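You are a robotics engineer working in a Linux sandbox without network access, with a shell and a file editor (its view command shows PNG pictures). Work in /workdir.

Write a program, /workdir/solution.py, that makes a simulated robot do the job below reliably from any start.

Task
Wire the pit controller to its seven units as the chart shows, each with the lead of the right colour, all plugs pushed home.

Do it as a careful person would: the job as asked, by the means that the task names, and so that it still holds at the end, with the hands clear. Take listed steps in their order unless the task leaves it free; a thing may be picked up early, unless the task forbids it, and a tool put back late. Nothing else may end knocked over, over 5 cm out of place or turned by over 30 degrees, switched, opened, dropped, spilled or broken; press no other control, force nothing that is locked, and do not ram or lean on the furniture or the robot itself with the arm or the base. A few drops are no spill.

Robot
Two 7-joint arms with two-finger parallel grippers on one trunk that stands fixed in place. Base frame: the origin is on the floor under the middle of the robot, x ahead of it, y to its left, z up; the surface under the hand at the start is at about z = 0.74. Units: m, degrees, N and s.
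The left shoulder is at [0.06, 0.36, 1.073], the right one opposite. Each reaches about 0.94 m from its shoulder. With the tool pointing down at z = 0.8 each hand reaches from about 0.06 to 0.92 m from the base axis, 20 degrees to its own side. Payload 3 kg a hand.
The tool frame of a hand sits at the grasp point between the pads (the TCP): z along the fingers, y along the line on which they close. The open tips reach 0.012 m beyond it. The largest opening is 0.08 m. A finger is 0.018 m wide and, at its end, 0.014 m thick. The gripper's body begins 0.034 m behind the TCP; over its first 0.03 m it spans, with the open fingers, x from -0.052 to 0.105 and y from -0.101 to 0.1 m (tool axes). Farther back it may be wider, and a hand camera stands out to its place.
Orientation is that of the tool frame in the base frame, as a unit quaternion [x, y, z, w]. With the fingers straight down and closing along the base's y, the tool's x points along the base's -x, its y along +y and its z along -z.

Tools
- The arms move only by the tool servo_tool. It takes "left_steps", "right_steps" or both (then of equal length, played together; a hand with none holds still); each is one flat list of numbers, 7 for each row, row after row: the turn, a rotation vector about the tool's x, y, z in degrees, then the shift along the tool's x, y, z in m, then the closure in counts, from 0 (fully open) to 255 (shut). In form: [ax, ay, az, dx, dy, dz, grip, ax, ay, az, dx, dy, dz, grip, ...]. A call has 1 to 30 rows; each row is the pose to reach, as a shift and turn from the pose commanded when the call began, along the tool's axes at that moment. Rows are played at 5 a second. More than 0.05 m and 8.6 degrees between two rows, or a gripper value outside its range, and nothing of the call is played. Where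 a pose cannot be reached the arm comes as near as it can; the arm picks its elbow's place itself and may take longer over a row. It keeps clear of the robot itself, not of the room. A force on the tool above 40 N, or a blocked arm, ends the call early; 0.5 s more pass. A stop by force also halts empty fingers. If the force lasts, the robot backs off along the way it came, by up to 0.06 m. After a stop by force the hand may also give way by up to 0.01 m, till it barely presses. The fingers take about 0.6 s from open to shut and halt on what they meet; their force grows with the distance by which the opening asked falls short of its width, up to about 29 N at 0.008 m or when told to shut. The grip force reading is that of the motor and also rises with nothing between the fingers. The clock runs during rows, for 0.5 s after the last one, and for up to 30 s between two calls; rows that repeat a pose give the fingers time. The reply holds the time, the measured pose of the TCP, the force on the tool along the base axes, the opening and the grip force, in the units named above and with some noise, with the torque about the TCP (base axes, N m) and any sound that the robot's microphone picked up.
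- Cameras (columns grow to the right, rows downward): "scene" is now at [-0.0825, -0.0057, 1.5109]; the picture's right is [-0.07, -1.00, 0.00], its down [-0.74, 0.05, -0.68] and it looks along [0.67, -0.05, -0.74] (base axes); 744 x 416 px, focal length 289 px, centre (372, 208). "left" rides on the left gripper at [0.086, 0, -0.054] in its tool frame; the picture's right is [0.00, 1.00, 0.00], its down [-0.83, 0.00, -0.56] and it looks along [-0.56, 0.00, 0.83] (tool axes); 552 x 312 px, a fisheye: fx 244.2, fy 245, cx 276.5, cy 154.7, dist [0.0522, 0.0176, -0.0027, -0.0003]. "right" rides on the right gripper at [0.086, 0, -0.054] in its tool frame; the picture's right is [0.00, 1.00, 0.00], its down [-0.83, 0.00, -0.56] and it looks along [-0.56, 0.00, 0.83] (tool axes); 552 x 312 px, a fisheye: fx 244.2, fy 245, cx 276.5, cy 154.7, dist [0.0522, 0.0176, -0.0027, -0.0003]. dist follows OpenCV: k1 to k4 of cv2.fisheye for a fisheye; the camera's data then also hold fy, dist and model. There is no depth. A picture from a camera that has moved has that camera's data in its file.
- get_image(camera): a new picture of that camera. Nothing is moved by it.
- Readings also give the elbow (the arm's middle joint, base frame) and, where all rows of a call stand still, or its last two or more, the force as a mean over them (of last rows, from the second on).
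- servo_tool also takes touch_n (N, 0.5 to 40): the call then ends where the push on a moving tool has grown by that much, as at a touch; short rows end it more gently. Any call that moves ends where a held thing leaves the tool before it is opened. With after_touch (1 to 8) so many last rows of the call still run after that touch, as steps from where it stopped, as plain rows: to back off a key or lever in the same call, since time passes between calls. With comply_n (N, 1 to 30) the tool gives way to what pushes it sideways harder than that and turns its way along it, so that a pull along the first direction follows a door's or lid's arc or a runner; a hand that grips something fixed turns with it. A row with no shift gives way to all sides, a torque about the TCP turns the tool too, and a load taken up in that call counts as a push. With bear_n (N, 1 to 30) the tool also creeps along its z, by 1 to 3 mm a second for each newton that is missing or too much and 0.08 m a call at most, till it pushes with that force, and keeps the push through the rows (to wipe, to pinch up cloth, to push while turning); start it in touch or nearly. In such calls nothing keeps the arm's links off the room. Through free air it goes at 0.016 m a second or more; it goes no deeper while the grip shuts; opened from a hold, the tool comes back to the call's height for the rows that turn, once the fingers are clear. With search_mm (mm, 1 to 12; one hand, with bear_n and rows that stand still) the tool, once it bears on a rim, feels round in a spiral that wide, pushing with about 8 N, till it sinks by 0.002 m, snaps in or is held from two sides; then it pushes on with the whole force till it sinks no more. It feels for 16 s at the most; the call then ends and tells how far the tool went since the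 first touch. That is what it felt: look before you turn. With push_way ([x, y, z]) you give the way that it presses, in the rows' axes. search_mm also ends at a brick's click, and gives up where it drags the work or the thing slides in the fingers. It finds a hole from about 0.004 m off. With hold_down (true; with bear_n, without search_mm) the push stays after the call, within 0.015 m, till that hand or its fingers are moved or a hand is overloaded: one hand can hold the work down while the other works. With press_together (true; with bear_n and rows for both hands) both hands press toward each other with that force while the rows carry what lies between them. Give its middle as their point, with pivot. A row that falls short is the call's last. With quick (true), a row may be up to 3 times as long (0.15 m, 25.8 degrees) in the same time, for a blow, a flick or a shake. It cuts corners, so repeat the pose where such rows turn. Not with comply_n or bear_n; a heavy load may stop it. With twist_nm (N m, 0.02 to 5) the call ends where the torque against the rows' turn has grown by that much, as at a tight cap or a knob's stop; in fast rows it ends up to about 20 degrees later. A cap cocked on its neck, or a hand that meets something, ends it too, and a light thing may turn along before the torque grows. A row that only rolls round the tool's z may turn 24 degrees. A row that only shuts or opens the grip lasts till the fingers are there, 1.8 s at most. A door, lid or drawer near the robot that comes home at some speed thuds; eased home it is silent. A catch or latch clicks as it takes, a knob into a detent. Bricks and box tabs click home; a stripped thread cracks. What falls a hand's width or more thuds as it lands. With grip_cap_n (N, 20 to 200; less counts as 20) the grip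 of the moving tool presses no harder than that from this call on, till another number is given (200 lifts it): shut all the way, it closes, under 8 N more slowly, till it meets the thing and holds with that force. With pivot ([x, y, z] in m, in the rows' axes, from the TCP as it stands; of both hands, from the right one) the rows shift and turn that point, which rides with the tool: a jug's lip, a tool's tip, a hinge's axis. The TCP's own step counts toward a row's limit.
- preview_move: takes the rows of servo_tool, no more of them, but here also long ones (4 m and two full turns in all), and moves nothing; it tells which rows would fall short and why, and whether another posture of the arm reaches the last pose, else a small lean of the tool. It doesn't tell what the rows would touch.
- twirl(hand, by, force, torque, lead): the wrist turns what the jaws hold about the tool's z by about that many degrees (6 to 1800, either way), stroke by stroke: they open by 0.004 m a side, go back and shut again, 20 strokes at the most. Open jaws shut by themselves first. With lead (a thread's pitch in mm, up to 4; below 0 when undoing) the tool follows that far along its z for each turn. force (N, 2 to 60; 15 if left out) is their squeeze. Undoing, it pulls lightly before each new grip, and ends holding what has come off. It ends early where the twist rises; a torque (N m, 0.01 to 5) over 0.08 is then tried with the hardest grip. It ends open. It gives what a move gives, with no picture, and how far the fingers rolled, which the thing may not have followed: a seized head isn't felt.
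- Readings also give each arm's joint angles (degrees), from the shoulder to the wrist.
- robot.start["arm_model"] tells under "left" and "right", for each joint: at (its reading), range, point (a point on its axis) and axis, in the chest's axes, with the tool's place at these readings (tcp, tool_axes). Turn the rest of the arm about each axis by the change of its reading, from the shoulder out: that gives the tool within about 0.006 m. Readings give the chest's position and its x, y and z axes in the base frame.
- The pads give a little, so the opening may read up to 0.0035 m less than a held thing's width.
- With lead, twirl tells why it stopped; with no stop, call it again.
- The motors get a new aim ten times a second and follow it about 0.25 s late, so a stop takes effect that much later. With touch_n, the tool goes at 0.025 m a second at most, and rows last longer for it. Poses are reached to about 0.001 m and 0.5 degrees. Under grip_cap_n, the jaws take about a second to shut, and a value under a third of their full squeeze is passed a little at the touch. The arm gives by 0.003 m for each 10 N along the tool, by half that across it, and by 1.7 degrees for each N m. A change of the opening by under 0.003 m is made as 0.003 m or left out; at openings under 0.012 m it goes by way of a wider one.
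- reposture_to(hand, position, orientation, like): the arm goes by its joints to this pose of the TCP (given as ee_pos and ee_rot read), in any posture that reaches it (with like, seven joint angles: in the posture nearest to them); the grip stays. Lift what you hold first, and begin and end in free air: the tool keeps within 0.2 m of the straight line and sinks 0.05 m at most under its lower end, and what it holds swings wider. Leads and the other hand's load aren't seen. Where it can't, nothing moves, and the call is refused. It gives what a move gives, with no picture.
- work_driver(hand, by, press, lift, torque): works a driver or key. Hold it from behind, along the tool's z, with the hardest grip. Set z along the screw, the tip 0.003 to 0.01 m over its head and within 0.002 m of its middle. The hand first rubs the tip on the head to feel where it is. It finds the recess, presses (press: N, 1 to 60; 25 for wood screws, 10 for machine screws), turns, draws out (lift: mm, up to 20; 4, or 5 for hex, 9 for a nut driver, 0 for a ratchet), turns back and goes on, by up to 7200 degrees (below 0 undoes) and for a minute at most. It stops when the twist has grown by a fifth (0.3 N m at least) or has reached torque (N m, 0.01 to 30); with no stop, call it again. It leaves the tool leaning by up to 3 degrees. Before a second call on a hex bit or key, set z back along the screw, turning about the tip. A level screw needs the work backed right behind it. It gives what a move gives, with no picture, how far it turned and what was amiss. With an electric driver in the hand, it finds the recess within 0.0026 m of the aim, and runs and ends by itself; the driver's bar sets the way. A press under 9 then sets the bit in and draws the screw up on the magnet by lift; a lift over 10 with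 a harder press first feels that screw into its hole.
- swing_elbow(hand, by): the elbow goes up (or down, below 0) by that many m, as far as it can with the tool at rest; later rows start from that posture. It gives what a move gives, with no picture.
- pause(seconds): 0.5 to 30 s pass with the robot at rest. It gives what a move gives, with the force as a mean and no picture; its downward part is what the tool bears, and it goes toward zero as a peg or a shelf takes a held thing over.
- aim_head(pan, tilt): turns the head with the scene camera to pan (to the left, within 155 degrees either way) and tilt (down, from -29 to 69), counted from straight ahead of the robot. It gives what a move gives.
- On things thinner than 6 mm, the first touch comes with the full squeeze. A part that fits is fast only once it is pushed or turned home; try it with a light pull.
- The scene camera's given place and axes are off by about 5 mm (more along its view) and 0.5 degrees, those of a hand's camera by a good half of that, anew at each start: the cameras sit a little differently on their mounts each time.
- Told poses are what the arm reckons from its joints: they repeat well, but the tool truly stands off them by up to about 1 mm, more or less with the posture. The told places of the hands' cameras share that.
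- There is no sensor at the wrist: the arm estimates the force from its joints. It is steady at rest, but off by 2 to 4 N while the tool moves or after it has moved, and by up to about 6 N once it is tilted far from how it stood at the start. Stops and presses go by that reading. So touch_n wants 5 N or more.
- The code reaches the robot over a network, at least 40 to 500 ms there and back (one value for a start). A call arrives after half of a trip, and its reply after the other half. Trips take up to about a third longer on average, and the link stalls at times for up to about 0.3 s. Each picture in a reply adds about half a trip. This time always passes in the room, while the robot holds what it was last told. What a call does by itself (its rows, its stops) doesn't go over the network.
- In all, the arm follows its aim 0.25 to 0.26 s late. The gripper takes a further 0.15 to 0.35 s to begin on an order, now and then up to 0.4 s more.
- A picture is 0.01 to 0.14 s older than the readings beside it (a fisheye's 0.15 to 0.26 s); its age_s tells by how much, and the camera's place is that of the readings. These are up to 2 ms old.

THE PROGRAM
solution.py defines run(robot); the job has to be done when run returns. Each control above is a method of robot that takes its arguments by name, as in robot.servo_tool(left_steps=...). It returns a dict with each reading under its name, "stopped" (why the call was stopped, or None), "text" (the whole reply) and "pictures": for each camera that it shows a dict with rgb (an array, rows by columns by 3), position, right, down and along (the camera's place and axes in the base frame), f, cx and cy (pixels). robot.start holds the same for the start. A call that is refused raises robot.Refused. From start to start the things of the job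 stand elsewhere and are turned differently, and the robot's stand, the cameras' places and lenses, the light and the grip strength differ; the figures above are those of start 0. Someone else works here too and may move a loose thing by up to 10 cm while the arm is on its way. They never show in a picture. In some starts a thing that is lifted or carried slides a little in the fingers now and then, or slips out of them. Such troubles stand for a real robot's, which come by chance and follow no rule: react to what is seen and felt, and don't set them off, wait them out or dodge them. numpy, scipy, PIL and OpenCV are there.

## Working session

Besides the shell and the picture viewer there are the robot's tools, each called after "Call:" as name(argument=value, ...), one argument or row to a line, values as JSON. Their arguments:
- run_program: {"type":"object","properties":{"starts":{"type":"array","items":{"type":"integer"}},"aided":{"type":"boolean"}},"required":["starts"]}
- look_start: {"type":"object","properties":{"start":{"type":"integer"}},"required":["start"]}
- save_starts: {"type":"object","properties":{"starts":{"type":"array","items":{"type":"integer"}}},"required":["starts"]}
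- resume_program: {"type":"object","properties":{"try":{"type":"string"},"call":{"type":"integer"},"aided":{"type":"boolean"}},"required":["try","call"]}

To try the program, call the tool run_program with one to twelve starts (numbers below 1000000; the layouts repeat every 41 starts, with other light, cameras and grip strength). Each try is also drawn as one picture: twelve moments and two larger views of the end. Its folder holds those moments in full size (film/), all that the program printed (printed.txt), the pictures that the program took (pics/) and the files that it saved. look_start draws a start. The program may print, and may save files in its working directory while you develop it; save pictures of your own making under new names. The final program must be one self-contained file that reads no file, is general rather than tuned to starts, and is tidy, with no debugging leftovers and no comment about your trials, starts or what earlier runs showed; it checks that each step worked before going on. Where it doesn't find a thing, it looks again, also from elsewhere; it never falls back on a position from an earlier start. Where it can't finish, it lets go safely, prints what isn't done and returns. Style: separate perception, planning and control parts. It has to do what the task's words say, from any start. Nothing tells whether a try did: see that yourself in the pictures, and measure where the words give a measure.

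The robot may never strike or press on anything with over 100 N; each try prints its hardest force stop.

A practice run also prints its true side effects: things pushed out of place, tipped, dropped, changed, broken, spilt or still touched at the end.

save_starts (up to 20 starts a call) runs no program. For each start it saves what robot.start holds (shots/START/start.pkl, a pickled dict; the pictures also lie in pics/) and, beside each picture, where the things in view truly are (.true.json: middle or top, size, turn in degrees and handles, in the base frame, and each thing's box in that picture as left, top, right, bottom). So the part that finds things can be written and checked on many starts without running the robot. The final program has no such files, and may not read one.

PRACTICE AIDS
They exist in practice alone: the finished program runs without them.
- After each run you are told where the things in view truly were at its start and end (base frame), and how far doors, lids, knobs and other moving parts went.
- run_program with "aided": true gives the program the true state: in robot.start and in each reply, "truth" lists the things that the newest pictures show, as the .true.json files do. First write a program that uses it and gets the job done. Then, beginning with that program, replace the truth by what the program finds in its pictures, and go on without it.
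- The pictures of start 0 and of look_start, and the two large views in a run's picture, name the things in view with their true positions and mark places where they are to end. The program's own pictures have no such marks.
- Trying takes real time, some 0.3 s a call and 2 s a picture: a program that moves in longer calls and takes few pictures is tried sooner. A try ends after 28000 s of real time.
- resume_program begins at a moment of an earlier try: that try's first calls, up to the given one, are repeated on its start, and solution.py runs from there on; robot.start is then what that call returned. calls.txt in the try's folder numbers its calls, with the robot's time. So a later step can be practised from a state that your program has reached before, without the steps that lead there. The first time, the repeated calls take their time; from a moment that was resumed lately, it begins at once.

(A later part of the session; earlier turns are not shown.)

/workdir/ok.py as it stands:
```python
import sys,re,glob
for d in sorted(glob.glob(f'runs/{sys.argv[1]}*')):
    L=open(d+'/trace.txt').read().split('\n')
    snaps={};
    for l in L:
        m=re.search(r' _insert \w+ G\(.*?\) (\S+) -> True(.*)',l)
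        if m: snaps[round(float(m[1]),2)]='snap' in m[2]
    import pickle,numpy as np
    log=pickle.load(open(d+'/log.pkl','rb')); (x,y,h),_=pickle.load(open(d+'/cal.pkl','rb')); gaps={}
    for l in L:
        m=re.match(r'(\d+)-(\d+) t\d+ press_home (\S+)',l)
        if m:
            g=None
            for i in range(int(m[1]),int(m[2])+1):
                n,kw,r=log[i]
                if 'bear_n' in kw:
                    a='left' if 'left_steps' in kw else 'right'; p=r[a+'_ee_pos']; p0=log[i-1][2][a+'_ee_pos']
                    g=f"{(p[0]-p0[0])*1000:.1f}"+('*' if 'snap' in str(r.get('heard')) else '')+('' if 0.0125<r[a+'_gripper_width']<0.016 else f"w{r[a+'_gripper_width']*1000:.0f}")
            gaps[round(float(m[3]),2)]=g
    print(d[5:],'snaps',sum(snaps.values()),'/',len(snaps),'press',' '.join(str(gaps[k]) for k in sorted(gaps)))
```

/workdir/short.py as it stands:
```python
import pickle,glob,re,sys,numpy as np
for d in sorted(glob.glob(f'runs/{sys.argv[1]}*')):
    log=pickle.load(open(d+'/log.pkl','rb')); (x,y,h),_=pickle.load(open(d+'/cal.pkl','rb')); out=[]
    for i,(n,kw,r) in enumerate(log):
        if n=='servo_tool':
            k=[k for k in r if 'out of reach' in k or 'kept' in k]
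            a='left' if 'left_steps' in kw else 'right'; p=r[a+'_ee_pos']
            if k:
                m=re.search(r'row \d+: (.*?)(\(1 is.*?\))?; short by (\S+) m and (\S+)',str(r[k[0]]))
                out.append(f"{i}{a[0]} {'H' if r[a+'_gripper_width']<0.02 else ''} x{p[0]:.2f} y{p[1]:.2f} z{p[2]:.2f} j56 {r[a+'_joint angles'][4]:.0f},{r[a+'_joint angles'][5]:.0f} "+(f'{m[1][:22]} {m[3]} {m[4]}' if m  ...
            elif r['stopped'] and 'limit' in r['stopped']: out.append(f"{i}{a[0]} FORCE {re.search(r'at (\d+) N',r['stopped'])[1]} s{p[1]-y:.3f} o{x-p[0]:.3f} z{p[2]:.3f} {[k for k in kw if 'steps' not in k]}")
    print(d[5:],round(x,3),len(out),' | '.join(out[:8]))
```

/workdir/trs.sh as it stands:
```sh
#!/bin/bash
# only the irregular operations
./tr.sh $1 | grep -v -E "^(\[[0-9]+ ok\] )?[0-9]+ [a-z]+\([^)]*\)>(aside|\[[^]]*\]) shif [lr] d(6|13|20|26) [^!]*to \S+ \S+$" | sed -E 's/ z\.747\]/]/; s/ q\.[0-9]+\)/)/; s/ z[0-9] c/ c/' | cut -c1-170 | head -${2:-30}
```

Call:
run_program(
  starts=[152,128,146,151,141,143,88,90,109,82,84,85],
)

```text
start 152: the program ran to its end; ended at 2216 s after 874 calls; force stops 4, the hardest at 40 N; side effects: none; picture: runs/023_start152/film.png
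truly, at the start (base frame, m): black lead middle [0.365, 0.087, 0.746]; black plug middle [0.494, 0.122, 0.747], turned -91.0 degrees; black plug middle [0.504, 0.067, 0.748], turned -88.0 degrees; red lead middle [0.375, -0.147, 0.744]; red plug middle [0.51, -0.118, 0.747], turned -92.0 degrees; red plug middle [0.508, -0.172, 0.747], turned -86.0 degrees; yellow lead middle [0.304, 0.297, 0.743]; yellow plug middle [0.429, 0.353, 0.747], turned -77.0 degrees; yellow plug middle [0.441, 0.3, 0.747], turned -77.0 degrees; purple lead middle [0.382, -0.445, 0.743]; purple plug middle [0.493, -0.365, 0.747], turned -65.0 degrees; purple plug middle [0.515, -0.414, 0.747], turned -65.0 degrees; green lead middle [0.296, -0.209, 0.743]; green plug middle [0.402, -0.136, 0.747], turned -71.0 degrees; green plug middle [0.427, -0.196, 0.747], turned -74.0 degrees; blue lead middle [0.391, 0.249, 0.743]
truly, at the end (base frame, m): black lead middle [0.472, 0.202, 0.758]; black plug middle [0.571, 0.36, 0.78], turned -90.0 degrees; black plug middle [0.571, 0.047, 0.78], turned -90.0 degrees; red lead middle [0.455, 0.137, 0.76]; red plug middle [0.571, 0.26, 0.78], turned -91.0 degrees; red plug middle [0.571, 0.011, 0.78], turned -89.0 degrees; yellow lead middle [0.44, 0.118, 0.758]; yellow plug middle [0.571, 0.165, 0.78], turned -91.0 degrees; yellow plug middle [0.571, 0.083, 0.78], turned -90.0 degrees; purple lead middle [0.443, -0.134, 0.758]; purple plug middle [0.571, -0.061, 0.78], turned -90.0 degrees; purple plug middle [0.571, -0.205, 0.78], turned -90.0 degrees; green lead middle [0.458, -0.153, 0.757]; green plug middle [0.563, -0.025, 0.78], turned -90.0 degrees; green plug middle [0.563, -0.28, 0.78], turned -90.0 degrees; blue lead middle [0.452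, -0.254, 0.761]
All plugs are home.

start 128: the program ran to its end; ended at 2334 s after 813 calls; force stops 0; side effects: none; picture: runs/023_start128/film.png
truly, at the start (base frame, m): black lead middle [0.369, 0.059, 0.743]; black plug middle [0.508, 0.066, 0.747], turned -124.0 degrees; black plug middle [0.478, 0.021, 0.747], turned -124.0 degrees; red lead middle [0.34, -0.149, 0.743]; red plug middle [0.475, -0.175, 0.747], turned -112.0 degrees; red plug middle [0.454, -0.225, 0.747], turned -112.0 degrees; yellow lead middle [0.347, 0.231, 0.743]; yellow plug middle [0.478, 0.27, 0.747], turned -85.0 degrees; yellow plug middle [0.483, 0.216, 0.747], turned -85.0 degrees; purple lead middle [0.392, -0.394, 0.744]; purple plug middle [0.519, -0.446, 0.747], turned -123.0 degrees; purple plug middle [0.488, -0.491, 0.747], turned -123.0 degrees; green lead middle [0.412, -0.321, 0.744]; green plug middle [0.525, -0.268, 0.747], turned -79.0 degrees; green plug middle [0.545, -0.319, 0.747], turned -78.0 degrees; blue lead middle [0.319, 0.114, 0.743]
truly, at the end (base frame, m): black lead middle [0.473, 0.148, 0.759]; black plug middle [0.571, 0.31, 0.78], turned -90.0 degrees; black plug middle [0.571, -0.003, 0.78], turned -90.0 degrees; red lead middle [0.455, 0.086, 0.759]; red plug middle [0.571, 0.21, 0.78], turned -91.0 degrees; red plug middle [0.571, -0.039, 0.78], turned -90.0 degrees; yellow lead middle [0.44, 0.071, 0.759]; yellow plug middle [0.571, 0.115, 0.78], turned -89.0 degrees; yellow plug middle [0.571, 0.033, 0.78], turned -90.0 degrees; purple lead middle [0.443, -0.182, 0.758]; purple plug middle [0.571, -0.111, 0.78], turned -89.0 degrees; purple plug middle [0.571, -0.255, 0.78], turned -89.0 degrees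; green lead middle [0.457, -0.205, 0.757]; green plug middle [0.563, -0.075, 0.78], turned -89.0 degrees; green plug middle [0.563, -0.33, 0.78], turned -90.0 degrees; blue lead middle [0.453, -0.288, 0.766]
All plugs are home.

start 146: the program ran to its end; ended at 1868 s after 726 calls; force stops 3, the hardest at 42 N; side effects: none; picture: runs/023_start146/film.png
truly, at the start (base frame, m): black lead middle [0.331, 0.081, 0.743]; black plug middle [0.464, 0.113, 0.747], turned -88.0 degrees; black plug middle [0.466, 0.059, 0.747], turned -88.0 degrees; red lead middle [0.359, -0.146, 0.743]; red plug middle [0.496, -0.134, 0.747], turned -96.0 degrees; red plug middle [0.49, -0.188, 0.747], turned -96.0 degrees; yellow lead middle [0.406, 0.356, 0.743]; yellow plug middle [0.539, 0.327, 0.747], turned -114.0 degrees; yellow plug middle [0.517, 0.277, 0.747], turned -114.0 degrees; purple lead middle [0.334, -0.299, 0.744]; purple plug middle [0.462, -0.318, 0.748], turned -113.0 degrees; purple plug middle [0.455, -0.375, 0.747], turned -117.0 degrees; green lead middle [0.391, -0.262, 0.743]; green plug middle [0.514, -0.224, 0.747], turned -87.0 degrees; green plug middle [0.519, -0.278, 0.747], turned -85.0 degrees; blue lead middle [0.409, 0.172, 0.743]
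truly, at the end (base frame, m): black lead middle [0.471, 0.207, 0.761]; black plug middle [0.571, 0.36, 0.78], turned -91.0 degrees; black plug middle [0.571, 0.047, 0.78], turned -90.0 degrees; red lead middle [0.456, 0.136, 0.758]; red plug middle [0.571, 0.26, 0.78], turned -91.0 degrees; red plug middle [0.571, 0.011, 0.78], turned -90.0 degrees; yellow lead middle [0.44, 0.131, 0.759]; yellow plug middle [0.571, 0.165, 0.78], turned -91.0 degrees; yellow plug middle [0.571, 0.083, 0.78], turned -90.0 degrees; purple lead middle [0.443, -0.135, 0.758]; purple plug middle [0.571, -0.061, 0.78], turned -90.0 degrees; purple plug middle [0.571, -0.205, 0.78], turned -90.0 degrees; green lead middle [0.457, -0.153, 0.758]; green plug middle [0.563, -0.025, 0.78], turned -90.0 degrees; green plug middle [0.563, -0.28, 0.78], turned -90.0 degrees; blue lead middle [0.45, -0.243, 0.76]
All plugs are home.

start 151: the program ran to its end; ended at 2017 s after 733 calls; force stops 0; side effects: none; picture: runs/023_start151/film.png
truly, at the start (base frame, m): black lead middle [0.403, -0.052, 0.744]; black plug middle [0.521, 0.018, 0.747], turned -73.0 degrees; black plug middle [0.539, -0.033, 0.747], turned -70.0 degrees; red lead middle [0.433, -0.181, 0.743]; red plug middle [0.566, -0.213, 0.747], turned -115.0 degrees; red plug middle [0.543, -0.262, 0.747], turned -115.0 degrees; yellow lead middle [0.416, 0.265, 0.743]; yellow plug middle [0.551, 0.29, 0.747], turned -91.0 degrees; yellow plug middle [0.55, 0.236, 0.747], turned -91.0 degrees; purple lead middle [0.387, -0.379, 0.744]; purple plug middle [0.513, -0.432, 0.748], turned -123.0 degrees; purple plug middle [0.483, -0.477, 0.748], turned -122.0 degrees; green lead middle [0.41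, -0.385, 0.745]; green plug middle [0.516, -0.314, 0.747], turned -71.0 degrees; green plug middle [0.539, -0.365, 0.747], turned -68.0 degrees; blue lead middle [0.359, 0.092, 0.743]
truly, at the end (base frame, m): black lead middle [0.522, 0.103, 0.758]; black plug middle [0.621, 0.26, 0.78], turned -90.0 degrees; black plug middle [0.621, -0.053, 0.78], turned -91.0 degrees; red lead middle [0.505, 0.036, 0.759]; red plug middle [0.621, 0.16, 0.78], turned -91.0 degrees; red plug middle [0.621, -0.089, 0.78], turned -90.0 degrees; yellow lead middle [0.49, 0.02, 0.758]; yellow plug middle [0.621, 0.065, 0.78], turned -91.0 degrees; yellow plug middle [0.621, -0.017, 0.78], turned -91.0 degrees; purple lead middle [0.538, -0.247, 0.757]; purple plug middle [0.621, -0.305, 0.78], turned 90.0 degrees; purple plug middle [0.621, -0.161, 0.78], turned 89.0 degrees; green lead middle [0.543, -0.253, 0.767]; green plug middle [0.613, -0.125, 0.78], turned 89.0 degrees; green plug middle [0.613, -0.38, 0.78], turned 90.0 degrees; blue lead middle [0.503, -0.33, 0.76]
All plugs are home.

start 141: the program ran to its end; ended at 1789 s after 668 calls; force stops 0; side effects: none; picture: runs/023_start141/film.png
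truly, at the start (base frame, m): black lead middle [0.312, 0.062, 0.743]; black plug middle [0.439, 0.114, 0.747], turned -79.0 degrees; black plug middle [0.449, 0.061, 0.747], turned -79.0 degrees; red lead middle [0.342, -0.174, 0.743]; red plug middle [0.475, -0.141, 0.747], turned -88.0 degrees; red plug middle [0.477, -0.195, 0.747], turned -88.0 degrees; yellow lead middle [0.355, 0.252, 0.743]; yellow plug middle [0.47, 0.326, 0.747], turned -69.0 degrees; yellow plug middle [0.489, 0.275, 0.747], turned -69.0 degrees; purple lead middle [0.304, -0.302, 0.744]; purple plug middle [0.439, -0.328, 0.748], turned -111.0 degrees; purple plug middle [0.418, -0.378, 0.747], turned -113.0 degrees; green lead middle [0.388, -0.269, 0.743]; green plug middle [0.512, -0.23, 0.747], turned -86.0 degrees; green plug middle [0.516, -0.284, 0.747], turned -86.0 degrees; blue lead middle [0.421, 0.265, 0.748]
truly, at the end (base frame, m): black lead middle [0.472, 0.202, 0.758]; black plug middle [0.571, 0.36, 0.78], turned -90.0 degrees; black plug middle [0.571, 0.047, 0.78], turned -89.0 degrees; red lead middle [0.456, 0.134, 0.758]; red plug middle [0.571, 0.26, 0.78], turned -91.0 degrees; red plug middle [0.571, 0.011, 0.78], turned -89.0 degrees; yellow lead middle [0.44, 0.125, 0.759]; yellow plug middle [0.571, 0.165, 0.78], turned -90.0 degrees; yellow plug middle [0.571, 0.083, 0.78], turned -89.0 degrees; purple lead middle [0.443, -0.136, 0.758]; purple plug middle [0.571, -0.061, 0.78], turned -90.0 degrees; purple plug middle [0.571, -0.205, 0.78], turned -89.0 degrees; green lead middle [0.456, -0.154, 0.758]; green plug middle [0.563, -0.026, 0.78], turned -89.0 degrees; green plug middle [0.563, -0.28, 0.78], turned -90.0 degrees; blue lead middle [0.461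, -0.239, 0.775]
All plugs are home.

start 143: the program ran to its end; ended at 1705 s after 593 calls; force stops 0; side effects: none; picture: runs/023_start143/film.png
truly, at the start (base frame, m): black lead middle [0.439, 0.128, 0.743]; black plug middle [0.574, 0.145, 0.747], turned -95.0 degrees; black plug middle [0.572, 0.091, 0.747], turned -95.0 degrees; red lead middle [0.394, -0.124, 0.744]; red plug middle [0.53, -0.104, 0.747], turned -94.0 degrees; red plug middle [0.525, -0.158, 0.748], turned -93.0 degrees; yellow lead middle [0.371, 0.334, 0.743]; yellow plug middle [0.507, 0.34, 0.747], turned -99.0 degrees; yellow plug middle [0.499, 0.287, 0.747], turned -99.0 degrees; purple lead middle [0.403, -0.409, 0.743]; purple plug middle [0.513, -0.328, 0.747], turned -65.0 degrees; purple plug middle [0.536, -0.376, 0.747], turned -65.0 degrees; green lead middle [0.407, -0.158, 0.745]; green plug middle [0.531, -0.208, 0.747], turned -120.0 degrees; green plug middle [0.492, -0.25, 0.747], turned -121.0 degrees; blue lead middle [0.318, 0.137, 0.743]
truly, at the end (base frame, m): black lead middle [0.521, 0.203, 0.759]; black plug middle [0.621, 0.36, 0.78], turned -90.0 degrees; black plug middle [0.621, 0.047, 0.78], turned -90.0 degrees; red lead middle [0.506, 0.133, 0.758]; red plug middle [0.621, 0.26, 0.78], turned -90.0 degrees; red plug middle [0.621, 0.011, 0.78], turned -90.0 degrees; yellow lead middle [0.49, 0.121, 0.759]; yellow plug middle [0.621, 0.165, 0.78], turned -90.0 degrees; yellow plug middle [0.621, 0.083, 0.78], turned -90.0 degrees; purple lead middle [0.493, -0.134, 0.758]; purple plug middle [0.621, -0.061, 0.78], turned -90.0 degrees; purple plug middle [0.621, -0.205, 0.78], turned -90.0 degrees; green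 lead middle [0.507, -0.153, 0.758]; green plug middle [0.613, -0.025, 0.78], turned -90.0 degrees; green plug middle [0.613, -0.28, 0.78], turned -90.0 degrees; blue lead middle [0.501, -0.247, 0.763]
All plugs are home.

start 88: the program ran to its end; ended at 2112 s after 745 calls; force stops 2, the hardest at 41 N; side effects: none; picture: runs/023_start88/film.png
truly, at the start (base frame, m): black lead middle [0.317, 0.051, 0.744]; black plug middle [0.444, 0.117, 0.747], turned -76.0 degrees; black plug middle [0.446, 0.066, 0.747], turned -65.0 degrees; red lead middle [0.314, -0.145, 0.743]; red plug middle [0.448, -0.117, 0.747], turned -90.0 degrees; red plug middle [0.448, -0.171, 0.747], turned -90.0 degrees; yellow lead middle [0.312, 0.351, 0.743]; yellow plug middle [0.449, 0.35, 0.747], turned -102.0 degrees; yellow plug middle [0.438, 0.297, 0.747], turned -102.0 degrees; purple lead middle [0.339, -0.427, 0.743]; purple plug middle [0.452, -0.349, 0.747], turned -67.0 degrees; purple plug middle [0.473, -0.399, 0.747], turned -67.0 degrees; green lead middle [0.316, -0.257, 0.743]; green plug middle [0.444, -0.246, 0.747], turned -97.0 degrees; green plug middle [0.438, -0.299, 0.747], turned -97.0 degrees; blue lead middle [0.421, 0.214, 0.743]
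truly, at the end (base frame, m): black lead middle [0.472, 0.202, 0.759]; black plug middle [0.571, 0.36, 0.78], turned -90.0 degrees; black plug middle [0.571, 0.047, 0.78], turned -89.0 degrees; red lead middle [0.456, 0.133, 0.759]; red plug middle [0.571, 0.26, 0.78], turned -91.0 degrees; red plug middle [0.571, 0.011, 0.78], turned -90.0 degrees; yellow lead middle [0.44, 0.12, 0.759]; yellow plug middle [0.571, 0.165, 0.78], turned -91.0 degrees; yellow plug middle [0.571, 0.083, 0.78], turned -90.0 degrees; purple lead middle [0.443, -0.135, 0.758]; purple plug middle [0.571, -0.061, 0.78], turned -89.0 degrees; purple plug middle [0.571, -0.205, 0.78], turned -89.0 degrees; green lead middle [0.456, -0.154, 0.758]; green plug middle [0.563, -0.026, 0.78], turned -89.0 degrees; green plug middle [0.563, -0.28, 0.78], turned -90.0 degrees; blue lead middle [0.451, -0.244, 0.759]
All plugs are home.

start 90: the program ran to its end; ended at 2091 s after 650 calls; force stops 0; side effects: none; picture: runs/023_start90/film.png
truly, at the start (base frame, m): black lead middle [0.302, 0.087, 0.743]; black plug middle [0.436, 0.113, 0.747], turned -90.0 degrees; black plug middle [0.437, 0.058, 0.747], turned -90.0 degrees; red lead middle [0.373, -0.073, 0.743]; red plug middle [0.498, -0.118, 0.747], turned -122.0 degrees; red plug middle [0.477, -0.168, 0.747], turned -123.0 degrees; yellow lead middle [0.301, 0.376, 0.743]; yellow plug middle [0.436, 0.355, 0.747], turned -110.0 degrees; yellow plug middle [0.417, 0.304, 0.747], turned -110.0 degrees; purple lead middle [0.332, -0.439, 0.743]; purple plug middle [0.442, -0.358, 0.747], turned -65.0 degrees; purple plug middle [0.465, -0.407, 0.747], turned -65.0 degrees; green lead middle [0.339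, -0.241, 0.743]; green plug middle [0.468, -0.237, 0.747], turned -100.0 degrees; green plug middle [0.459, -0.29, 0.747], turned -100.0 degrees; blue lead middle [0.354, 0.274, 0.743]
truly, at the end (base frame, m): black lead middle [0.471, 0.203, 0.759]; black plug middle [0.571, 0.36, 0.78], turned -90.0 degrees; black plug middle [0.571, 0.047, 0.78], turned -91.0 degrees; red lead middle [0.455, 0.137, 0.76]; red plug middle [0.571, 0.26, 0.78], turned -91.0 degrees; red plug middle [0.571, 0.011, 0.78], turned -91.0 degrees; yellow lead middle [0.44, 0.12, 0.759]; yellow plug middle [0.571, 0.165, 0.78], turned -91.0 degrees; yellow plug middle [0.571, 0.083, 0.78], turned -91.0 degrees; purple lead middle [0.443, -0.134, 0.758]; purple plug middle [0.571, -0.061, 0.78], turned -91.0 degrees; purple plug middle [0.571, -0.205, 0.78], turned -90.0 degrees; green lead middle [0.458, -0.153, 0.757]; green plug middle [0.563, -0.025, 0.78], turned -90.0 degrees; green plug middle [0.563, -0.28, 0.78], turned -90.0 degrees; blue lead middle [0.45, -0.243, 0.76]
All plugs are home.

start 109: the program ran to its end; ended at 1838 s after 591 calls; force stops 1, the hardest at 42 N; side effects: none; picture: runs/023_start109/film.png
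truly, at the start (base frame, m): black lead middle [0.341, -0.015, 0.745]; black plug middle [0.455, 0.05, 0.747], turned -70.0 degrees; black plug middle [0.478, 0.014, 0.747], turned -73.0 degrees; red lead middle [0.329, -0.142, 0.743]; red plug middle [0.466, -0.139, 0.747], turned -100.0 degrees; red plug middle [0.457, -0.192, 0.747], turned -100.0 degrees; yellow lead middle [0.313, 0.301, 0.743]; yellow plug middle [0.448, 0.325, 0.747], turned -91.0 degrees; yellow plug middle [0.447, 0.271, 0.747], turned -91.0 degrees; purple lead middle [0.368, -0.365, 0.743]; purple plug middle [0.504, -0.379, 0.747], turned -107.0 degrees; purple plug middle [0.487, -0.431, 0.747], turned -107.0 degrees; green lead middle [0.42, -0.233, 0.743]; green plug middle [0.548, -0.261, 0.747], turned -120.0 degrees; green plug middle [0.521, -0.308, 0.747], turned -120.0 degrees; blue lead middle [0.415, 0.224, 0.743]
truly, at the end (base frame, m): black lead middle [0.472, 0.152, 0.758]; black plug middle [0.571, 0.31, 0.78], turned -90.0 degrees; black plug middle [0.571, -0.003, 0.78], turned -90.0 degrees; red lead middle [0.455, 0.086, 0.76]; red plug middle [0.571, 0.21, 0.78], turned -90.0 degrees; red plug middle [0.571, -0.039, 0.78], turned -89.0 degrees; yellow lead middle [0.44, 0.069, 0.758]; yellow plug middle [0.571, 0.115, 0.78], turned -89.0 degrees; yellow plug middle [0.571, 0.033, 0.78], turned -89.0 degrees; purple lead middle [0.442, -0.185, 0.758]; purple plug middle [0.571, -0.111, 0.78], turned -89.0 degrees; purple plug middle [0.571, -0.255, 0.78], turned -89.0 degrees; green lead middle [0.457, -0.207, 0.758]; green plug middle [0.563, -0.076, 0.78], turned -89.0 degrees; green plug middle [0.563, -0.33, 0.78], turned -90.0 degrees; blue lead middle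 [0.451, -0.299, 0.76]
All plugs are home.

start 82: the program ran to its end; ended at 1626 s after 557 calls; force stops 1, the hardest at 40 N; side effects: none; picture: runs/023_start82/film.png
truly, at the start (base frame, m): black lead middle [0.461, 0.049, 0.743]; black plug middle [0.595, 0.079, 0.747], turned -89.0 degrees; black plug middle [0.596, 0.025, 0.747], turned -89.0 degrees; red lead middle [0.487, -0.153, 0.743]; red plug middle [0.624, -0.148, 0.747], turned -100.0 degrees; red plug middle [0.615, -0.201, 0.747], turned -100.0 degrees; yellow lead middle [0.498, 0.333, 0.743]; yellow plug middle [0.634, 0.317, 0.747], turned -108.0 degrees; yellow plug middle [0.617, 0.265, 0.747], turned -108.0 degrees; purple lead middle [0.417, -0.419, 0.743]; purple plug middle [0.549, -0.383, 0.747], turned -86.0 degrees; purple plug middle [0.553, -0.437, 0.747], turned -86.0 degrees; green lead middle [0.544, -0.294, 0.743]; green plug middle [0.67, -0.324, 0.747], turned -116.0 degrees; green plug middle [0.647, -0.372, 0.747], turned -116.0 degrees; blue lead middle [0.466, 0.23, 0.743]
truly, at the end (base frame, m): black lead middle [0.623, 0.155, 0.757]; black plug middle [0.721, 0.31, 0.78], turned -90.0 degrees; black plug middle [0.721, -0.003, 0.78], turned -90.0 degrees; red lead middle [0.605, 0.086, 0.759]; red plug middle [0.721, 0.21, 0.78], turned -90.0 degrees; red plug middle [0.721, -0.039, 0.78], turned -90.0 degrees; yellow lead middle [0.59, 0.071, 0.758]; yellow plug middle [0.721, 0.115, 0.78], turned -91.0 degrees; yellow plug middle [0.721, 0.033, 0.78], turned -91.0 degrees; purple lead middle [0.593, -0.185, 0.757]; purple plug middle [0.721, -0.111, 0.78], turned -90.0 degrees; purple plug middle [0.721, -0.255, 0.78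], turned -91.0 degrees; green lead middle [0.608, -0.203, 0.757]; green plug middle [0.713, -0.075, 0.78], turned -90.0 degrees; green plug middle [0.713, -0.33, 0.78], turned -90.0 degrees; blue lead middle [0.601, -0.292, 0.759]
All plugs are home.

start 84: the program ran to its end; ended at 1872 s after 670 calls; force stops 1, the hardest at 41 N; side effects: none; picture: runs/023_start84/film.png
truly, at the start (base frame, m): black lead middle [0.439, 0.12, 0.743]; black plug middle [0.574, 0.101, 0.747], turned -109.0 degrees; black plug middle [0.556, 0.05, 0.747], turned -109.0 degrees; red lead middle [0.46, -0.142, 0.743]; red plug middle [0.587, -0.118, 0.747], turned -91.0 degrees; red plug middle [0.601, -0.168, 0.747], turned -95.0 degrees; yellow lead middle [0.435, 0.386, 0.743]; yellow plug middle [0.569, 0.36, 0.747], turned -113.0 degrees; yellow plug middle [0.548, 0.31, 0.747], turned -113.0 degrees; purple lead middle [0.399, -0.359, 0.743]; purple plug middle [0.534, -0.34, 0.747], turned -93.0 degrees; purple plug middle [0.531, -0.394, 0.747], turned -93.0 degrees; green lead middle [0.475, -0.291, 0.743]; green plug middle [0.576, -0.227, 0.747], turned -55.0 degrees; green plug middle [0.607, -0.271, 0.747], turned -55.0 degrees; blue lead middle [0.516, 0.226, 0.743]
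truly, at the end (base frame, m): black lead middle [0.573, 0.204, 0.757]; black plug middle [0.671, 0.36, 0.78], turned -90.0 degrees; black plug middle [0.671, 0.047, 0.78], turned -91.0 degrees; red lead middle [0.555, 0.137, 0.759]; red plug middle [0.671, 0.26, 0.78], turned -91.0 degrees; red plug middle [0.671, 0.011, 0.78], turned -91.0 degrees; yellow lead middle [0.54, 0.12, 0.758]; yellow plug middle [0.671, 0.165, 0.78], turned -90.0 degrees; yellow plug middle [0.671, 0.083, 0.78], turned -91.0 degrees; purple lead middle [0.543, -0.136, 0.758]; purple plug middle [0.671, -0.061, 0.78], turned -91.0 degrees; purple plug middle [0.671, -0.205, 0.78], turned -91.0 degrees; green lead middle [0.558, -0.145, 0.757]; green plug middle [0.663, -0.025, 0.78], turned -91.0 degrees; green plug middle [0.663, -0.28, 0.78], turned -91.0 degrees; blue lead middle [0.551, -0.242, 0.759]
All plugs are home.

start 85: the program ran to its end; ended at 1982 s after 722 calls; force stops 3, the hardest at 80 N; side effects: none; picture: runs/023_start85/film.png
truly, at the start (base frame, m): black lead middle [0.367, 0.13, 0.743]; black plug middle [0.497, 0.172, 0.747], turned -83.0 degrees; black plug middle [0.503, 0.118, 0.747], turned -83.0 degrees; red lead middle [0.433, -0.068, 0.743]; red plug middle [0.569, -0.085, 0.747], turned -109.0 degrees; red plug middle [0.551, -0.136, 0.747], turned -109.0 degrees; yellow lead middle [0.405, 0.42, 0.743]; yellow plug middle [0.54, 0.44, 0.747], turned -93.0 degrees; yellow plug middle [0.537, 0.386, 0.747], turned -93.0 degrees; purple lead middle [0.336, -0.372, 0.743]; purple plug middle [0.455, -0.303, 0.747], turned -71.0 degrees; purple plug middle [0.472, -0.354, 0.747], turned -71.0 degrees; green lead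 middle [0.42, -0.208, 0.743]; green plug middle [0.548, -0.188, 0.747], turned -93.0 degrees; green plug middle [0.545, -0.242, 0.747], turned -93.0 degrees; blue lead middle [0.465, 0.246, 0.743]
truly, at the end (base frame, m): black lead middle [0.522, 0.253, 0.758]; black plug middle [0.621, 0.41, 0.78], turned -90.0 degrees; black plug middle [0.621, 0.097, 0.78], turned -91.0 degrees; red lead middle [0.506, 0.184, 0.76]; red plug middle [0.621, 0.31, 0.78], turned -90.0 degrees; red plug middle [0.621, 0.061, 0.78], turned -91.0 degrees; yellow lead middle [0.49, 0.178, 0.757]; yellow plug middle [0.621, 0.215, 0.78], turned -91.0 degrees; yellow plug middle [0.621, 0.133, 0.78], turned -91.0 degrees; purple lead middle [0.492, -0.084, 0.759]; purple plug middle [0.621, -0.011, 0.78], turned -91.0 degrees; purple plug middle [0.621, -0.155, 0.78], turned -90.0 degrees; green lead middle [0.508, -0.103, 0.756]; green plug middle [0.613, 0.025, 0.78], turned -91.0 degrees; green plug middle [0.613, -0.23, 0.78], turned -91.0 degrees; blue lead middle [0.502, -0.194, 0.756]
All plugs are home.
```

```bash
cd /workdir && python3 ok.py 023 && python3 short.py 023
```

```text
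023_start109 snaps 14 / 14 press 0.4 0.2 0.5 0.1 0.2 0.1 0.2 0.1 0.2 0.1 0.2 0.1 0.3 0.2
023_start128 snaps 14 / 14 press 0.3 0.4 0.3 0.2 0.6 0.3 0.1 0.4 0.3 0.7 0.2 0.0 0.4 0.3
023_start141 snaps 14 / 14 press 0.2 0.2 0.4 0.0 0.1 0.3 0.2 0.1 0.2 0.2 0.1 0.4 0.4 0.2
023_start143 snaps 14 / 14 press 0.2 0.3 0.2 0.1 0.2 0.6 0.2 0.1 0.1 0.2 0.2 0.6 0.2 0.2
023_start146 snaps 14 / 14 press 0.3 0.2 0.7 0.6 0.4 0.2 0.3 0.4 0.3 0.3 0.1 0.1 0.1 0.2
023_start151 snaps 14 / 14 press 0.7 0.5 0.4 0.4 0.1 1.0 0.1 0.3 0.5 0.2 0.2 0.4 0.1 0.3
023_start152 snaps 14 / 14 press 0.6 0.4 0.5 0.0 0.4 1.1 0.1 0.4 0.3 0.2 0.3 0.2 0.2 0.2
023_start82 snaps 14 / 14 press 0.4 0.1 0.2 0.2 0.1 0.4 0.2 0.3 0.1 0.1 0.2 0.1 0.2 0.1
023_start84 snaps 14 / 14 press 0.2 0.3 0.2 0.1 0.3 0.2 0.1 0.1 0.2 0.5 0.2 0.6 0.1 0.3
023_start85 snaps 14 / 14 press 0.3 0.1 0.3 0.1 0.1 0.5 0.1 0.2 0.1 0.0 0.1 0.1 0.2 0.1
023_start88 snaps 14 / 14 press 0.3 0.3 0.3 0.1 0.3 0.3 0.3 0.2 0.3 0.1 0.2 0.5 0.1 0.1
023_start90 snaps 14 / 14 press 0.3 0.2 0.4 0.3 0.2 0.2 0.2 0.3 0.2 0.1 0.3 0.2 0.2 0.2
023_start109 0.575 2 271r H x0.54 y-0.33 z0.79 j56 -15,-32 joint 6 at its end  0.0 1.0 | 347l FORCE 42 s-0.036 o0.035 z0.788 ['bear_n', 'push_way']
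023_start128 0.575 4 31r  x0.45 y-0.33 z0.92 j56 -147,-33 joint 6, 7 at its end  0.031 4.0 | 164l  x0.51 y0.21 z0.90 j56 164,-33 joint 5, 6 at its end  0.02 3.0 | 165l  x0.50 y0.22 z0.90 j56 164,-33 joint 5, 6 at its end  0.031 2.0 | 184l  x0.49 y0.21 z0.96 j56 163,-33 joint 5, 6 at its end  0.021 2.0
023_start141 0.575 0 
023_start143 0.625 0 
023_start146 0.575 4 14l  x0.45 y0.22 z0.91 j56 -134,-32 joint 6, 7 at its end  0.01 1.0 | 598r FORCE 42 s0.189 o0.036 z0.789 ['bear_n', 'push_way'] | 600r FORCE 42 s0.190 o0.036 z0.789 ['bear_n', 'push_way'] | 602r FORCE 40 s0.190 o0.025 z0.790 ['bear_n', 'push_way']
023_start151 0.625 0 
023_start152 0.575 4 167r FORCE 40 s0.071 o0.028 z0.784 ['bear_n', 'push_way'] | 169r FORCE 40 s0.071 o0.024 z0.786 ['bear_n', 'push_way'] | 629l FORCE 40 s-0.073 o0.027 z0.788 ['bear_n', 'push_way'] | 752r FORCE 40 s0.107 o0.024 z0.789 ['bear_n', 'push_way']
023_start82 0.726 1 318r FORCE 40 s-0.072 o0.028 z0.789 ['bear_n', 'push_way']
023_start84 0.675 1 560l FORCE 41 s0.188 o0.030 z0.790 ['bear_n', 'push_way']
023_start85 0.625 3 341r FORCE 80 s-0.121 o0.058 z0.772 [] | 402r FORCE 40 s0.071 o0.038 z0.789 ['bear_n', 'push_way'] | 613l FORCE 41 s-0.037 o0.037 z0.792 ['bear_n', 'push_way']
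023_start88 0.574 2 165r FORCE 41 s0.072 o0.039 z0.792 ['bear_n', 'push_way'] | 167r FORCE 40 s0.072 o0.039 z0.792 ['bear_n', 'push_way']
023_start90 0.575 3 14l  x0.44 y0.22 z0.91 j56 -133,-32 joint 6, 7 at its end  0.01 1.0 | 502r  x0.32 y0.33 z1.00 j56 51,80 the arm would meet the 0.008 0.0 | 505r  x0.32 y0.32 z1.00 j56 -20,70 the arm would meet the 0.011 0.0
```

```bash
cd /workdir && cat calls.py jl.py hv.py; ./trs.sh 023_start85 40
```

```text
import pickle,numpy as np,sys
from scipy.spatial.transform import Rotation as R
d=sys.argv[1]; log=pickle.load(open(f'runs/{d}/log.pkl','rb')); (x,y,h),_=pickle.load(open(f'runs/{d}/cal.pkl','rb'))
for i in eval(sys.argv[2]):
    n,kw,r=log[i]
    if n!='servo_tool': print(i,n,r['text'][:150] if n=='preview_move' else ''); continue
    a='left' if 'left_steps' in kw else 'right'; st=np.reshape(kw[a+'_steps'],(-1,7)); p=r[a+'_ee_pos']
    e=R.from_quat(r[a+'_ee_rot']).as_euler('ZYX',degrees=True); z=R.from_quat(r[a+'_ee_rot']).apply([0,0,1])
    print(i,a[0],f"t{r['time_s']:.0f} n{len(st)} g{st[-1,6]:.0f}",*[f'{k[:5]}' for k in kw if 'steps' not in k],f"s{p[1]-y:.4f} o{x-p[0]:.4f} z{p[2]:.4f} w{r[a+'_gripper_width']*1000:.1f} gf{r[a+'_grip_force']} F{r[a+'_force']}",r.get('heard',''),(r['stopped'] or '').split('):')[-1][:60],*[v for k,v in r.items() if 'went' in k])
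import pickle,numpy as np,sys
log=pickle.load(open(f'runs/{sys.argv[1]}/log.pkl','rb'))
for i in eval(sys.argv[2]):
    n,kw,r=log[i]
    if n in('servo_tool','reposture_to','swing_elbow'):
        a='left' if ('left_steps' in kw or kw.get('hand')=='left') else 'right'
        print(i,n[:3],a[0],np.round(r[a+'_ee_pos'],3),np.round(r[a+'_joint angles']).astype(int),np.round(r[a+'_elbow'],2))
    elif n=='preview_move': print(i,r['text'][:200])
"""hv.py RUN [calls|hover|gun] : montage of hand pictures by call index"""
import pickle,cv2,numpy as np,sys
d=sys.argv[1]; log=pickle.load(open(f'runs/{d}/log.pkl','rb'))
P=[(i,c,p,r) for i,(n,kw,r) in enumerate(log) if n=='get_image' for c,p in r['pictures'].items() if c!='scene']
mode=sys.argv[2]
if mode=='hover': P=[x for x in P if x[0]>33 and x[2]['position'][2]>0.85]
elif mode=='gun': P=[x for x in P if x[0]>33 and x[2]['position'][2]<0.85]
else: P=[min(P,key=lambda x:abs(x[0]-k)) for k in eval(mode)]
if len(sys.argv)>3: P=eval('P['+sys.argv[3]+']')
ims=[]
for i,c,p,r in P:
    im=p['rgb'][::-1,::-1]
    im=(im[20:170,186:366] if mode=='gun' else im[40:,46:506] if mode=='hover' else im).copy()
    cv2.putText(im,f'{i}{c[0]}',(3,13),0,.5,(255,0,0),1); ims.append(im)
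cols=8 if mode=='gun' else 3 if mode=='hover' or len(ims)>4 else 2
while len(ims)%cols: ims.append(ims[0]*0)
cv2.imwrite('v/m0.png',np.vstack([np.hstack(ims[j:j+cols]) for j in range(0,len(ims),cols)])[...,::-1])
(green white blue black yellow red purple)
[2 ok] 121 white(s.040 o.081 h-38)>LIFT shif l d13 c.40 to s-.300 o.120
136 white(s-.162 o.136 h-3)>S-.072 shif l d6 V c.14 to s-.125 o.135
[1 ok] 168 white(s-.295 o.104 h-83)>S-.405 w28.6 shif l d13 turn45 c1.53 to s-.325 o.105 FAIL
181 white(s-.294 o.105 h-83)>S-.405 w.0 shif l d106 V c1.75 to s-.338 o.120 FAIL
193 white(s-.283 o.106 h-88)>S-.405 w2.6 shif l d130 V c1.89 to s-.338 o.090
214 white(s-.356 o.171 h-115)>S-.405 shif r d13 turn30 V c1.19 to s-.375 o.090
[1 ok] 334 blue(s-.104 o.061 h46)>S-.108 w3.4 shif r d34 turn-30 V c1.51 to s-.113 o.120
563 purple(s-.142 o.196 h6)>S-.036 shif l d20 V c.07 to s-.075 o.210
[2 ok]
```

```bash
cd /workdir && python3 calls.py 023_start85 "range(330,350)"; grep -E "^3(3[0-9]|4[0-9])-" runs/023_start85/trace.txt | cut -c1-220; python3 hv.py 023_start85 "[332,335,348,352]"; python3 - <<'E'
import pickle
log=pickle.load(open('/workdir/runs/023_start85/log.pkl','rb'))
print(log[341][1]); print(log[341][2]['text'])
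print(log[340][2]['text'])
E
```

```text
330 r t919 n22 g255 bear_ push_ s-0.3311 o0.0278 z0.7851 w14.1 gf43.8 F[-29.5, 0.7, 7.0] snap 
331 r t921 n3 g182 s-0.3311 o0.0279 z0.7851 w23.1 gf0.1 F[-2.7, 1.3, 0.5]  
332 r t925 n4 g182 touch s-0.3319 o0.0445 z0.8529 w23.1 gf0.0 F[-0.3, 1.1, -1.2]  
333 r t927 n1 g182 touch s-0.3316 o0.0443 z0.8908 w23.1 gf0.0 F[-1.0, 1.2, -2.0]  
334 r t929 n7 g0 s-0.0871 o0.0830 z0.9195 w80.1 gf0.1 F[1.6, -0.2, 1.3]  
335 get_image 
336 r t932 n5 g0 s-0.1068 o0.2144 z1.0052 w80.1 gf0.2 F[1.2, 1.3, -1.3]  
337 get_image 
338 preview_move every row is in reach
339 r t935 n8 g128 s-0.1193 o0.0750 z0.8030 w39.9 gf0.1 F[-0.4, 1.4, 1.3]  
340 r t937 n10 g128 touch s-0.1187 o0.0748 z0.7584 w39.9 gf0.0 F[-0.3, -0.3, 1.9]  
341 r t938 n3 g255 s-0.1208 o0.0584 z0.7720 w3.4 gf6.7 F[-0.1, 0.7, -1.0]   the force on the tool passed its limit at 80 N (the reading
342 r t939 n1 g255 s-0.1216 o0.0582 z0.7769 w3.6 gf7.6 F[-1.0, 0.8, -3.2]  
343 r t946 n8 g255 touch s-0.1125 o0.1409 z0.8255 w3.6 gf7.5 F[1.3, 0.6, 0.3]  
344 r t949 n14 g255 touch s-0.1126 o0.1409 z0.7632 w3.6 gf7.8 F[-0.3, 0.8, 2.2]   the force on the tool changed by as much as was asked; the 
345 r t951 n3 g128 s-0.1126 o0.1408 z0.7632 w39.4 gf0.1 F[-0.3, 0.9, 1.0]  
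346 r t957 n3 g128 touch s-0.1130 o0.1407 z0.8900 w39.4 gf0.0 F[0.5, 0.0, -2.1]  
347 r t958 n3 g0 s-0.1128 o0.1178 z0.9185 w79.6 gf0.0 F[-0.2, 1.0, 0.5]  
348 get_image 
349 preview_move every row is in reach
334-335 t929 _find blue -> (blue(s-0.104 o0.061 h46 q0.67)>S-0.108) 
336-335 t929 _plan_insertion blue(s-0.104 o0.061 h46 q0.67)>S-0.108 () 0 -> None 
336-338 t932 _plan_shift blue(s-0.104 o0.061 h46 q0.67)>S-0.108 () 4.5000 -> blue(s-0.104 o0.061 h46 q0.67)>S-0.108 right G(d34 turn-30 tilt0 w40 z4 c1.51) blue(s-0.113 o0.120 h0 q1.00) 
339-341 t938 _close_at right ([s-0.120 o0.076 z0.757]) 0.0400 -> 0.0014  | w3.4 [s-0.121 o0.059 z0.772] snap stopped in row 1 (right hand): the force on the to
343-343 t946 _carry right ([s-0.134 o0.090 z0.769]) ([s-0.134 o0.090 z0.825]) ([s-0.130 o0.100 z0.825]) ([s-0.123 o0.115 z0.825]) ([s-0.117 o0.131 z0.825]) ([s-0.113 o0.141 z0.825]) -> True  | w3.6 [s-0.112 o0.141 z0.826
344-346 t957 _put_down blue(s-0.104 o0.061 h46 q0.67)>S-0.108 right G(d34 turn-30 tilt0 w40 z4 c1.51) blue(s-0.113 o0.120 h0 q1.00) ([s-0.113 o0.141 z0.757]) -> None  | w39.4 [s-0.113 o0.141 z0.890] snap 
339-346 t957 _shift blue(s-0.104 o0.061 h46 q0.67)>S-0.108 right G(d34 turn-30 tilt0 w40 z4 c1.51) blue(s-0.113 o0.120 h0 q1.00) -> True  | w39.4 [s-0.113 o0.141 z0.890] snap 
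347-348 t958 _find blue -> (blue(s-0.108 o0.109 h21 q0.75)>S-0.108) 
349-349 t958 _plan_insertion blue(s-0.108 o0.109 h21 q0.75)>S-0.108 failed1 1 -> blue(s-0.108 o0.109 h21 q0.75)>S-0.108 right G(d26 turn0 tilt30 w30 z2 c0.00) blue(s-0.108 o0.013 h0 q1.00) 
{'right_steps': [0.0, 0.0, 0.0, 0.0, 0.0, 0.0, 255.0, 0.0, 0.0, 0.0, 0.0, 0.0, 0.0, 255.0, 0.0, 0.0, 0.0, 0.0, 0.0, 0.0, 255.0]}
time_s: 938.5
left_ee_pos: [0.4496, 0.5009, 1.0689]
left_ee_rot: [0.0, 1.0, -0.001, 0.001]
left_force: [0.1, 2.4, -2.5]
left_mean force: [-0.71, 1.29, -1.98]
left_moment: [-0.13, -0.11, 0.22]
left_gripper_width: 0.0797
left_grip_force: 0.0
left_joint angles: [-49.5, -26.1, 27.6, 142.7, 13.6, 61.4, -31.0]
left_elbow: [0.0409, 0.279, 1.389]
right_ee_pos: [0.5669, -0.095, 0.772]
right_ee_rot: [-0.134, 0.991, 0.004, 0.024]
right_force: [-0.1, 0.7, -1.0]
right_mean force: [0.71, -0.94, 3.23]
right_moment: [-0.16, 0.13, -0.09]
right_gripper_width: 0.0034
right_grip_force: 6.7
right_joint angles: [63.7, 40.4, -33.1, 119.8, 44.0, 29.2, -17.3]
right_elbow: [0.2153, -0.149, 1.269]
right joints allow a turn about the tool's z of: [150.0, -260.0]
chest position: [-0.0, 0.0004, 1.0731]
chest axes: [[1.0, 0.0, 0.0001], [0.0, 1.0, -0.0003], [-0.0001, 0.0003, 1.0]]
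head pan, tilt: [5.0, 53.3]
stops so far: 1, the hardest at 80 N
stopped in row 1 (right hand): the force on the tool passed its limit at 80 N (the readings are from after the stop); the commanded pose is now the measured one
time_s: 937.3
left_ee_pos: [0.4496, 0.5007, 1.069]
left_ee_rot: [0.0, 1.0, -0.001, 0.001]
left_force: [-0.8, 1.3, -2.0]
left_moment: [-0.13, 0.08, 0.16]
left_gripper_width: 0.0797
left_grip_force: 0.1
left_joint angles: [-49.6, -26.1, 27.6, 142.7, 13.6, 61.4, -31.0]
left_elbow: [0.0409, 0.279, 1.389]
right_ee_pos: [0.5505, -0.0929, 0.7584]
right_ee_rot: [-0.137, 0.991, 0.0, 0.003]
right_force: [-0.3, -0.3, 1.9]
right_moment: [0.05, 0.05, 0.12]
right_gripper_width: 0.0399
right_grip_force: 0.0
right_joint angles: [64.3, 41.3, -32.6, 120.3, 44.1, 30.5, -16.8]
right_elbow: [0.2131, -0.1438, 1.2642]
right joints allow a turn about the tool's z of: [150.0, -260.0]
chest position: [0.0001, 0.0001, 1.0731]
chest axes: [[1.0, 0.0, 0.0], [0.0, 1.0, 0.0], [0.0, 0.0, 1.0]]
head pan, tilt: [5.0, 53.3]
```

View /workdir/v/m0.png

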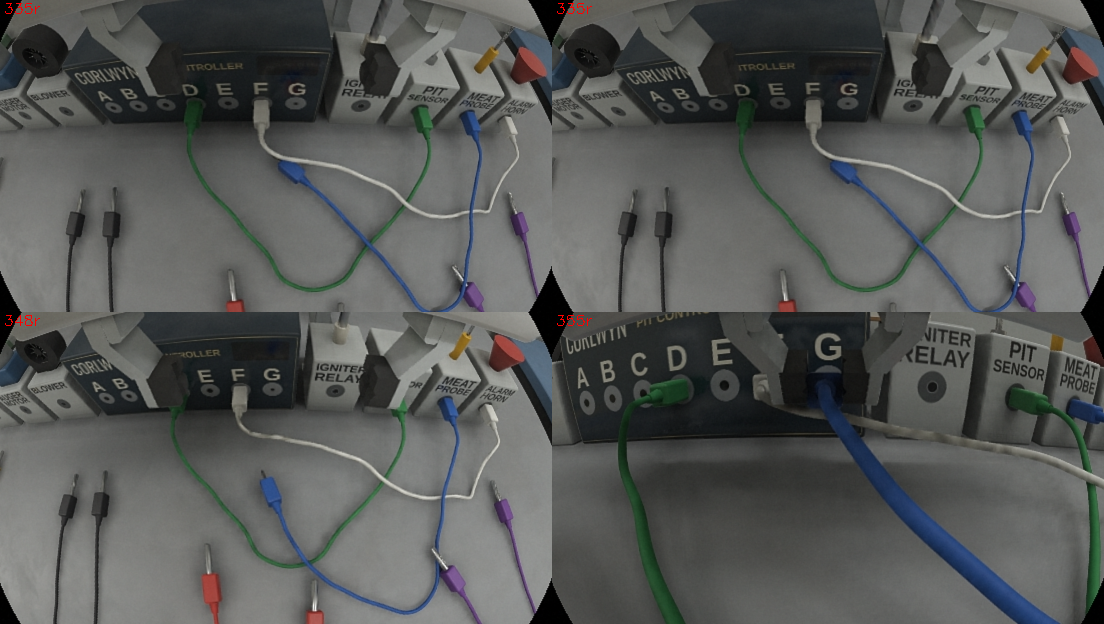

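```bash
cd /workdir && cat > cl.py <<'E'
import pickle,glob,re,sys,numpy as np,collections,os
rows=[]
for d in sorted(glob.glob('runs/0*')):
    if not os.path.exists(d+'/trace.txt') or not os.path.exists(d+'/log.pkl') or int(d[5:8])<10: continue
    log=pickle.load(open(d+'/log.pkl','rb'))
    for l in open(d+'/trace.txt'):
        m=re.match(r'(\d+)-(\d+) t\d+ (_shift|_plug_in) .*? (left|right) G\(d(\d+) turn(\S+) tilt(\d+) w(\d+) z(\d+) c(\S+)\).*-> (\w+)',l)
        if not m: continue
        a=m[4]
        for i in range(int(m[1]),int(m[2])+1):
            n,kw,r=log[i]
            if n=='servo_tool' and a+'_steps' in kw and kw[a+'_steps'][6]==255:
                p0=np.array(log[i-1][2].get(a+'_ee_pos',r[a+'_ee_pos'])); p=np.array(r[a+'_ee_pos'])
                rows.append((d[5:],i,m[3],int(m[5]),float(m[6]),int(m[7]),int(m[9]),float(m[10]),m[11],np.linalg.norm(p-p0)*1000,np.linalg.norm(r[a+'_force']),r[a+'_gripper_width']*1000,r['stopped'])); break
pickle.dump(rows,open('v/cl.pkl','wb'))
print(len(rows))
for r in rows:
    if r[9]>2.5 or r[10]>12 or r[12]: print(*[f'{x:.1f}' if isinstance(x,float) else str(x)[:70] for x in r])
c=collections.defaultdict(list)
for r in rows:
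    if r[2]=='_shift': c[min(r[3],40),abs(((r[4]+90)%180)-90)].append(r)
for k in sorted(c): print(k,len(c[k]),sum(r[8]=='True' for r in c[k]),'maxF',max(r[10] for r in c[k]).round(1), [round(r[11],1) for r in c[k]] if k[0]==34 else '')
E
python3 cl.py
```

```text
1328
012_start46 244 _shift 34 45.0 30 4 2.1 False 1.1 1.8 1.7 stopped in row 1 (right hand): the force on the tool passed its limit 
012_start77 751 _shift 20 -15.0 0 4 9.3 False 1.9 2.7 3.2 stopped in row 1 (left hand): the force on the tool passed its limit a
023_start85 341 _shift 34 -30.0 0 4 1.5 True 21.4 1.2 3.4 stopped in row 1 (right hand): the force on the tool passed its limit 
(6, 0.0) 37 34 maxF 4.7 
(6, 15.0) 11 8 maxF 5.5 
(6, 30.0) 6 5 maxF 5.1 
(13, 0.0) 388 382 maxF 6.0 
(13, 15.0) 7 7 maxF 4.2 
(13, 30.0) 3 3 maxF 1.8 
(13, 45.0) 2 0 maxF 2.8 
(20, 0.0) 40 39 maxF 4.6 
(20, 15.0) 6 3 maxF 4.8 
(20, 30.0) 1 1 maxF 4.2 
(20, 45.0) 3 1 maxF 2.4 
(26, 0.0) 109 39 maxF 6.0 
(26, 15.0) 2 2 maxF 2.2 
(26, 30.0) 4 4 maxF 3.7 
(26, 45.0) 1 1 maxF 1.4 
(34, 0.0) 4 4 maxF 3.9 [13.8, 14.3, 14.8, 14.4]
(34, 30.0) 2 1 maxF 2.0 [13.8, 3.4]
(34, 45.0) 2 1 maxF 1.8 [1.7, 5.9]
(40, 0.0) 53 24 maxF 6.6 
(40, 15.0) 15 0 maxF 2.1 
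(40, 30.0) 4 0 maxF 2.9 
```

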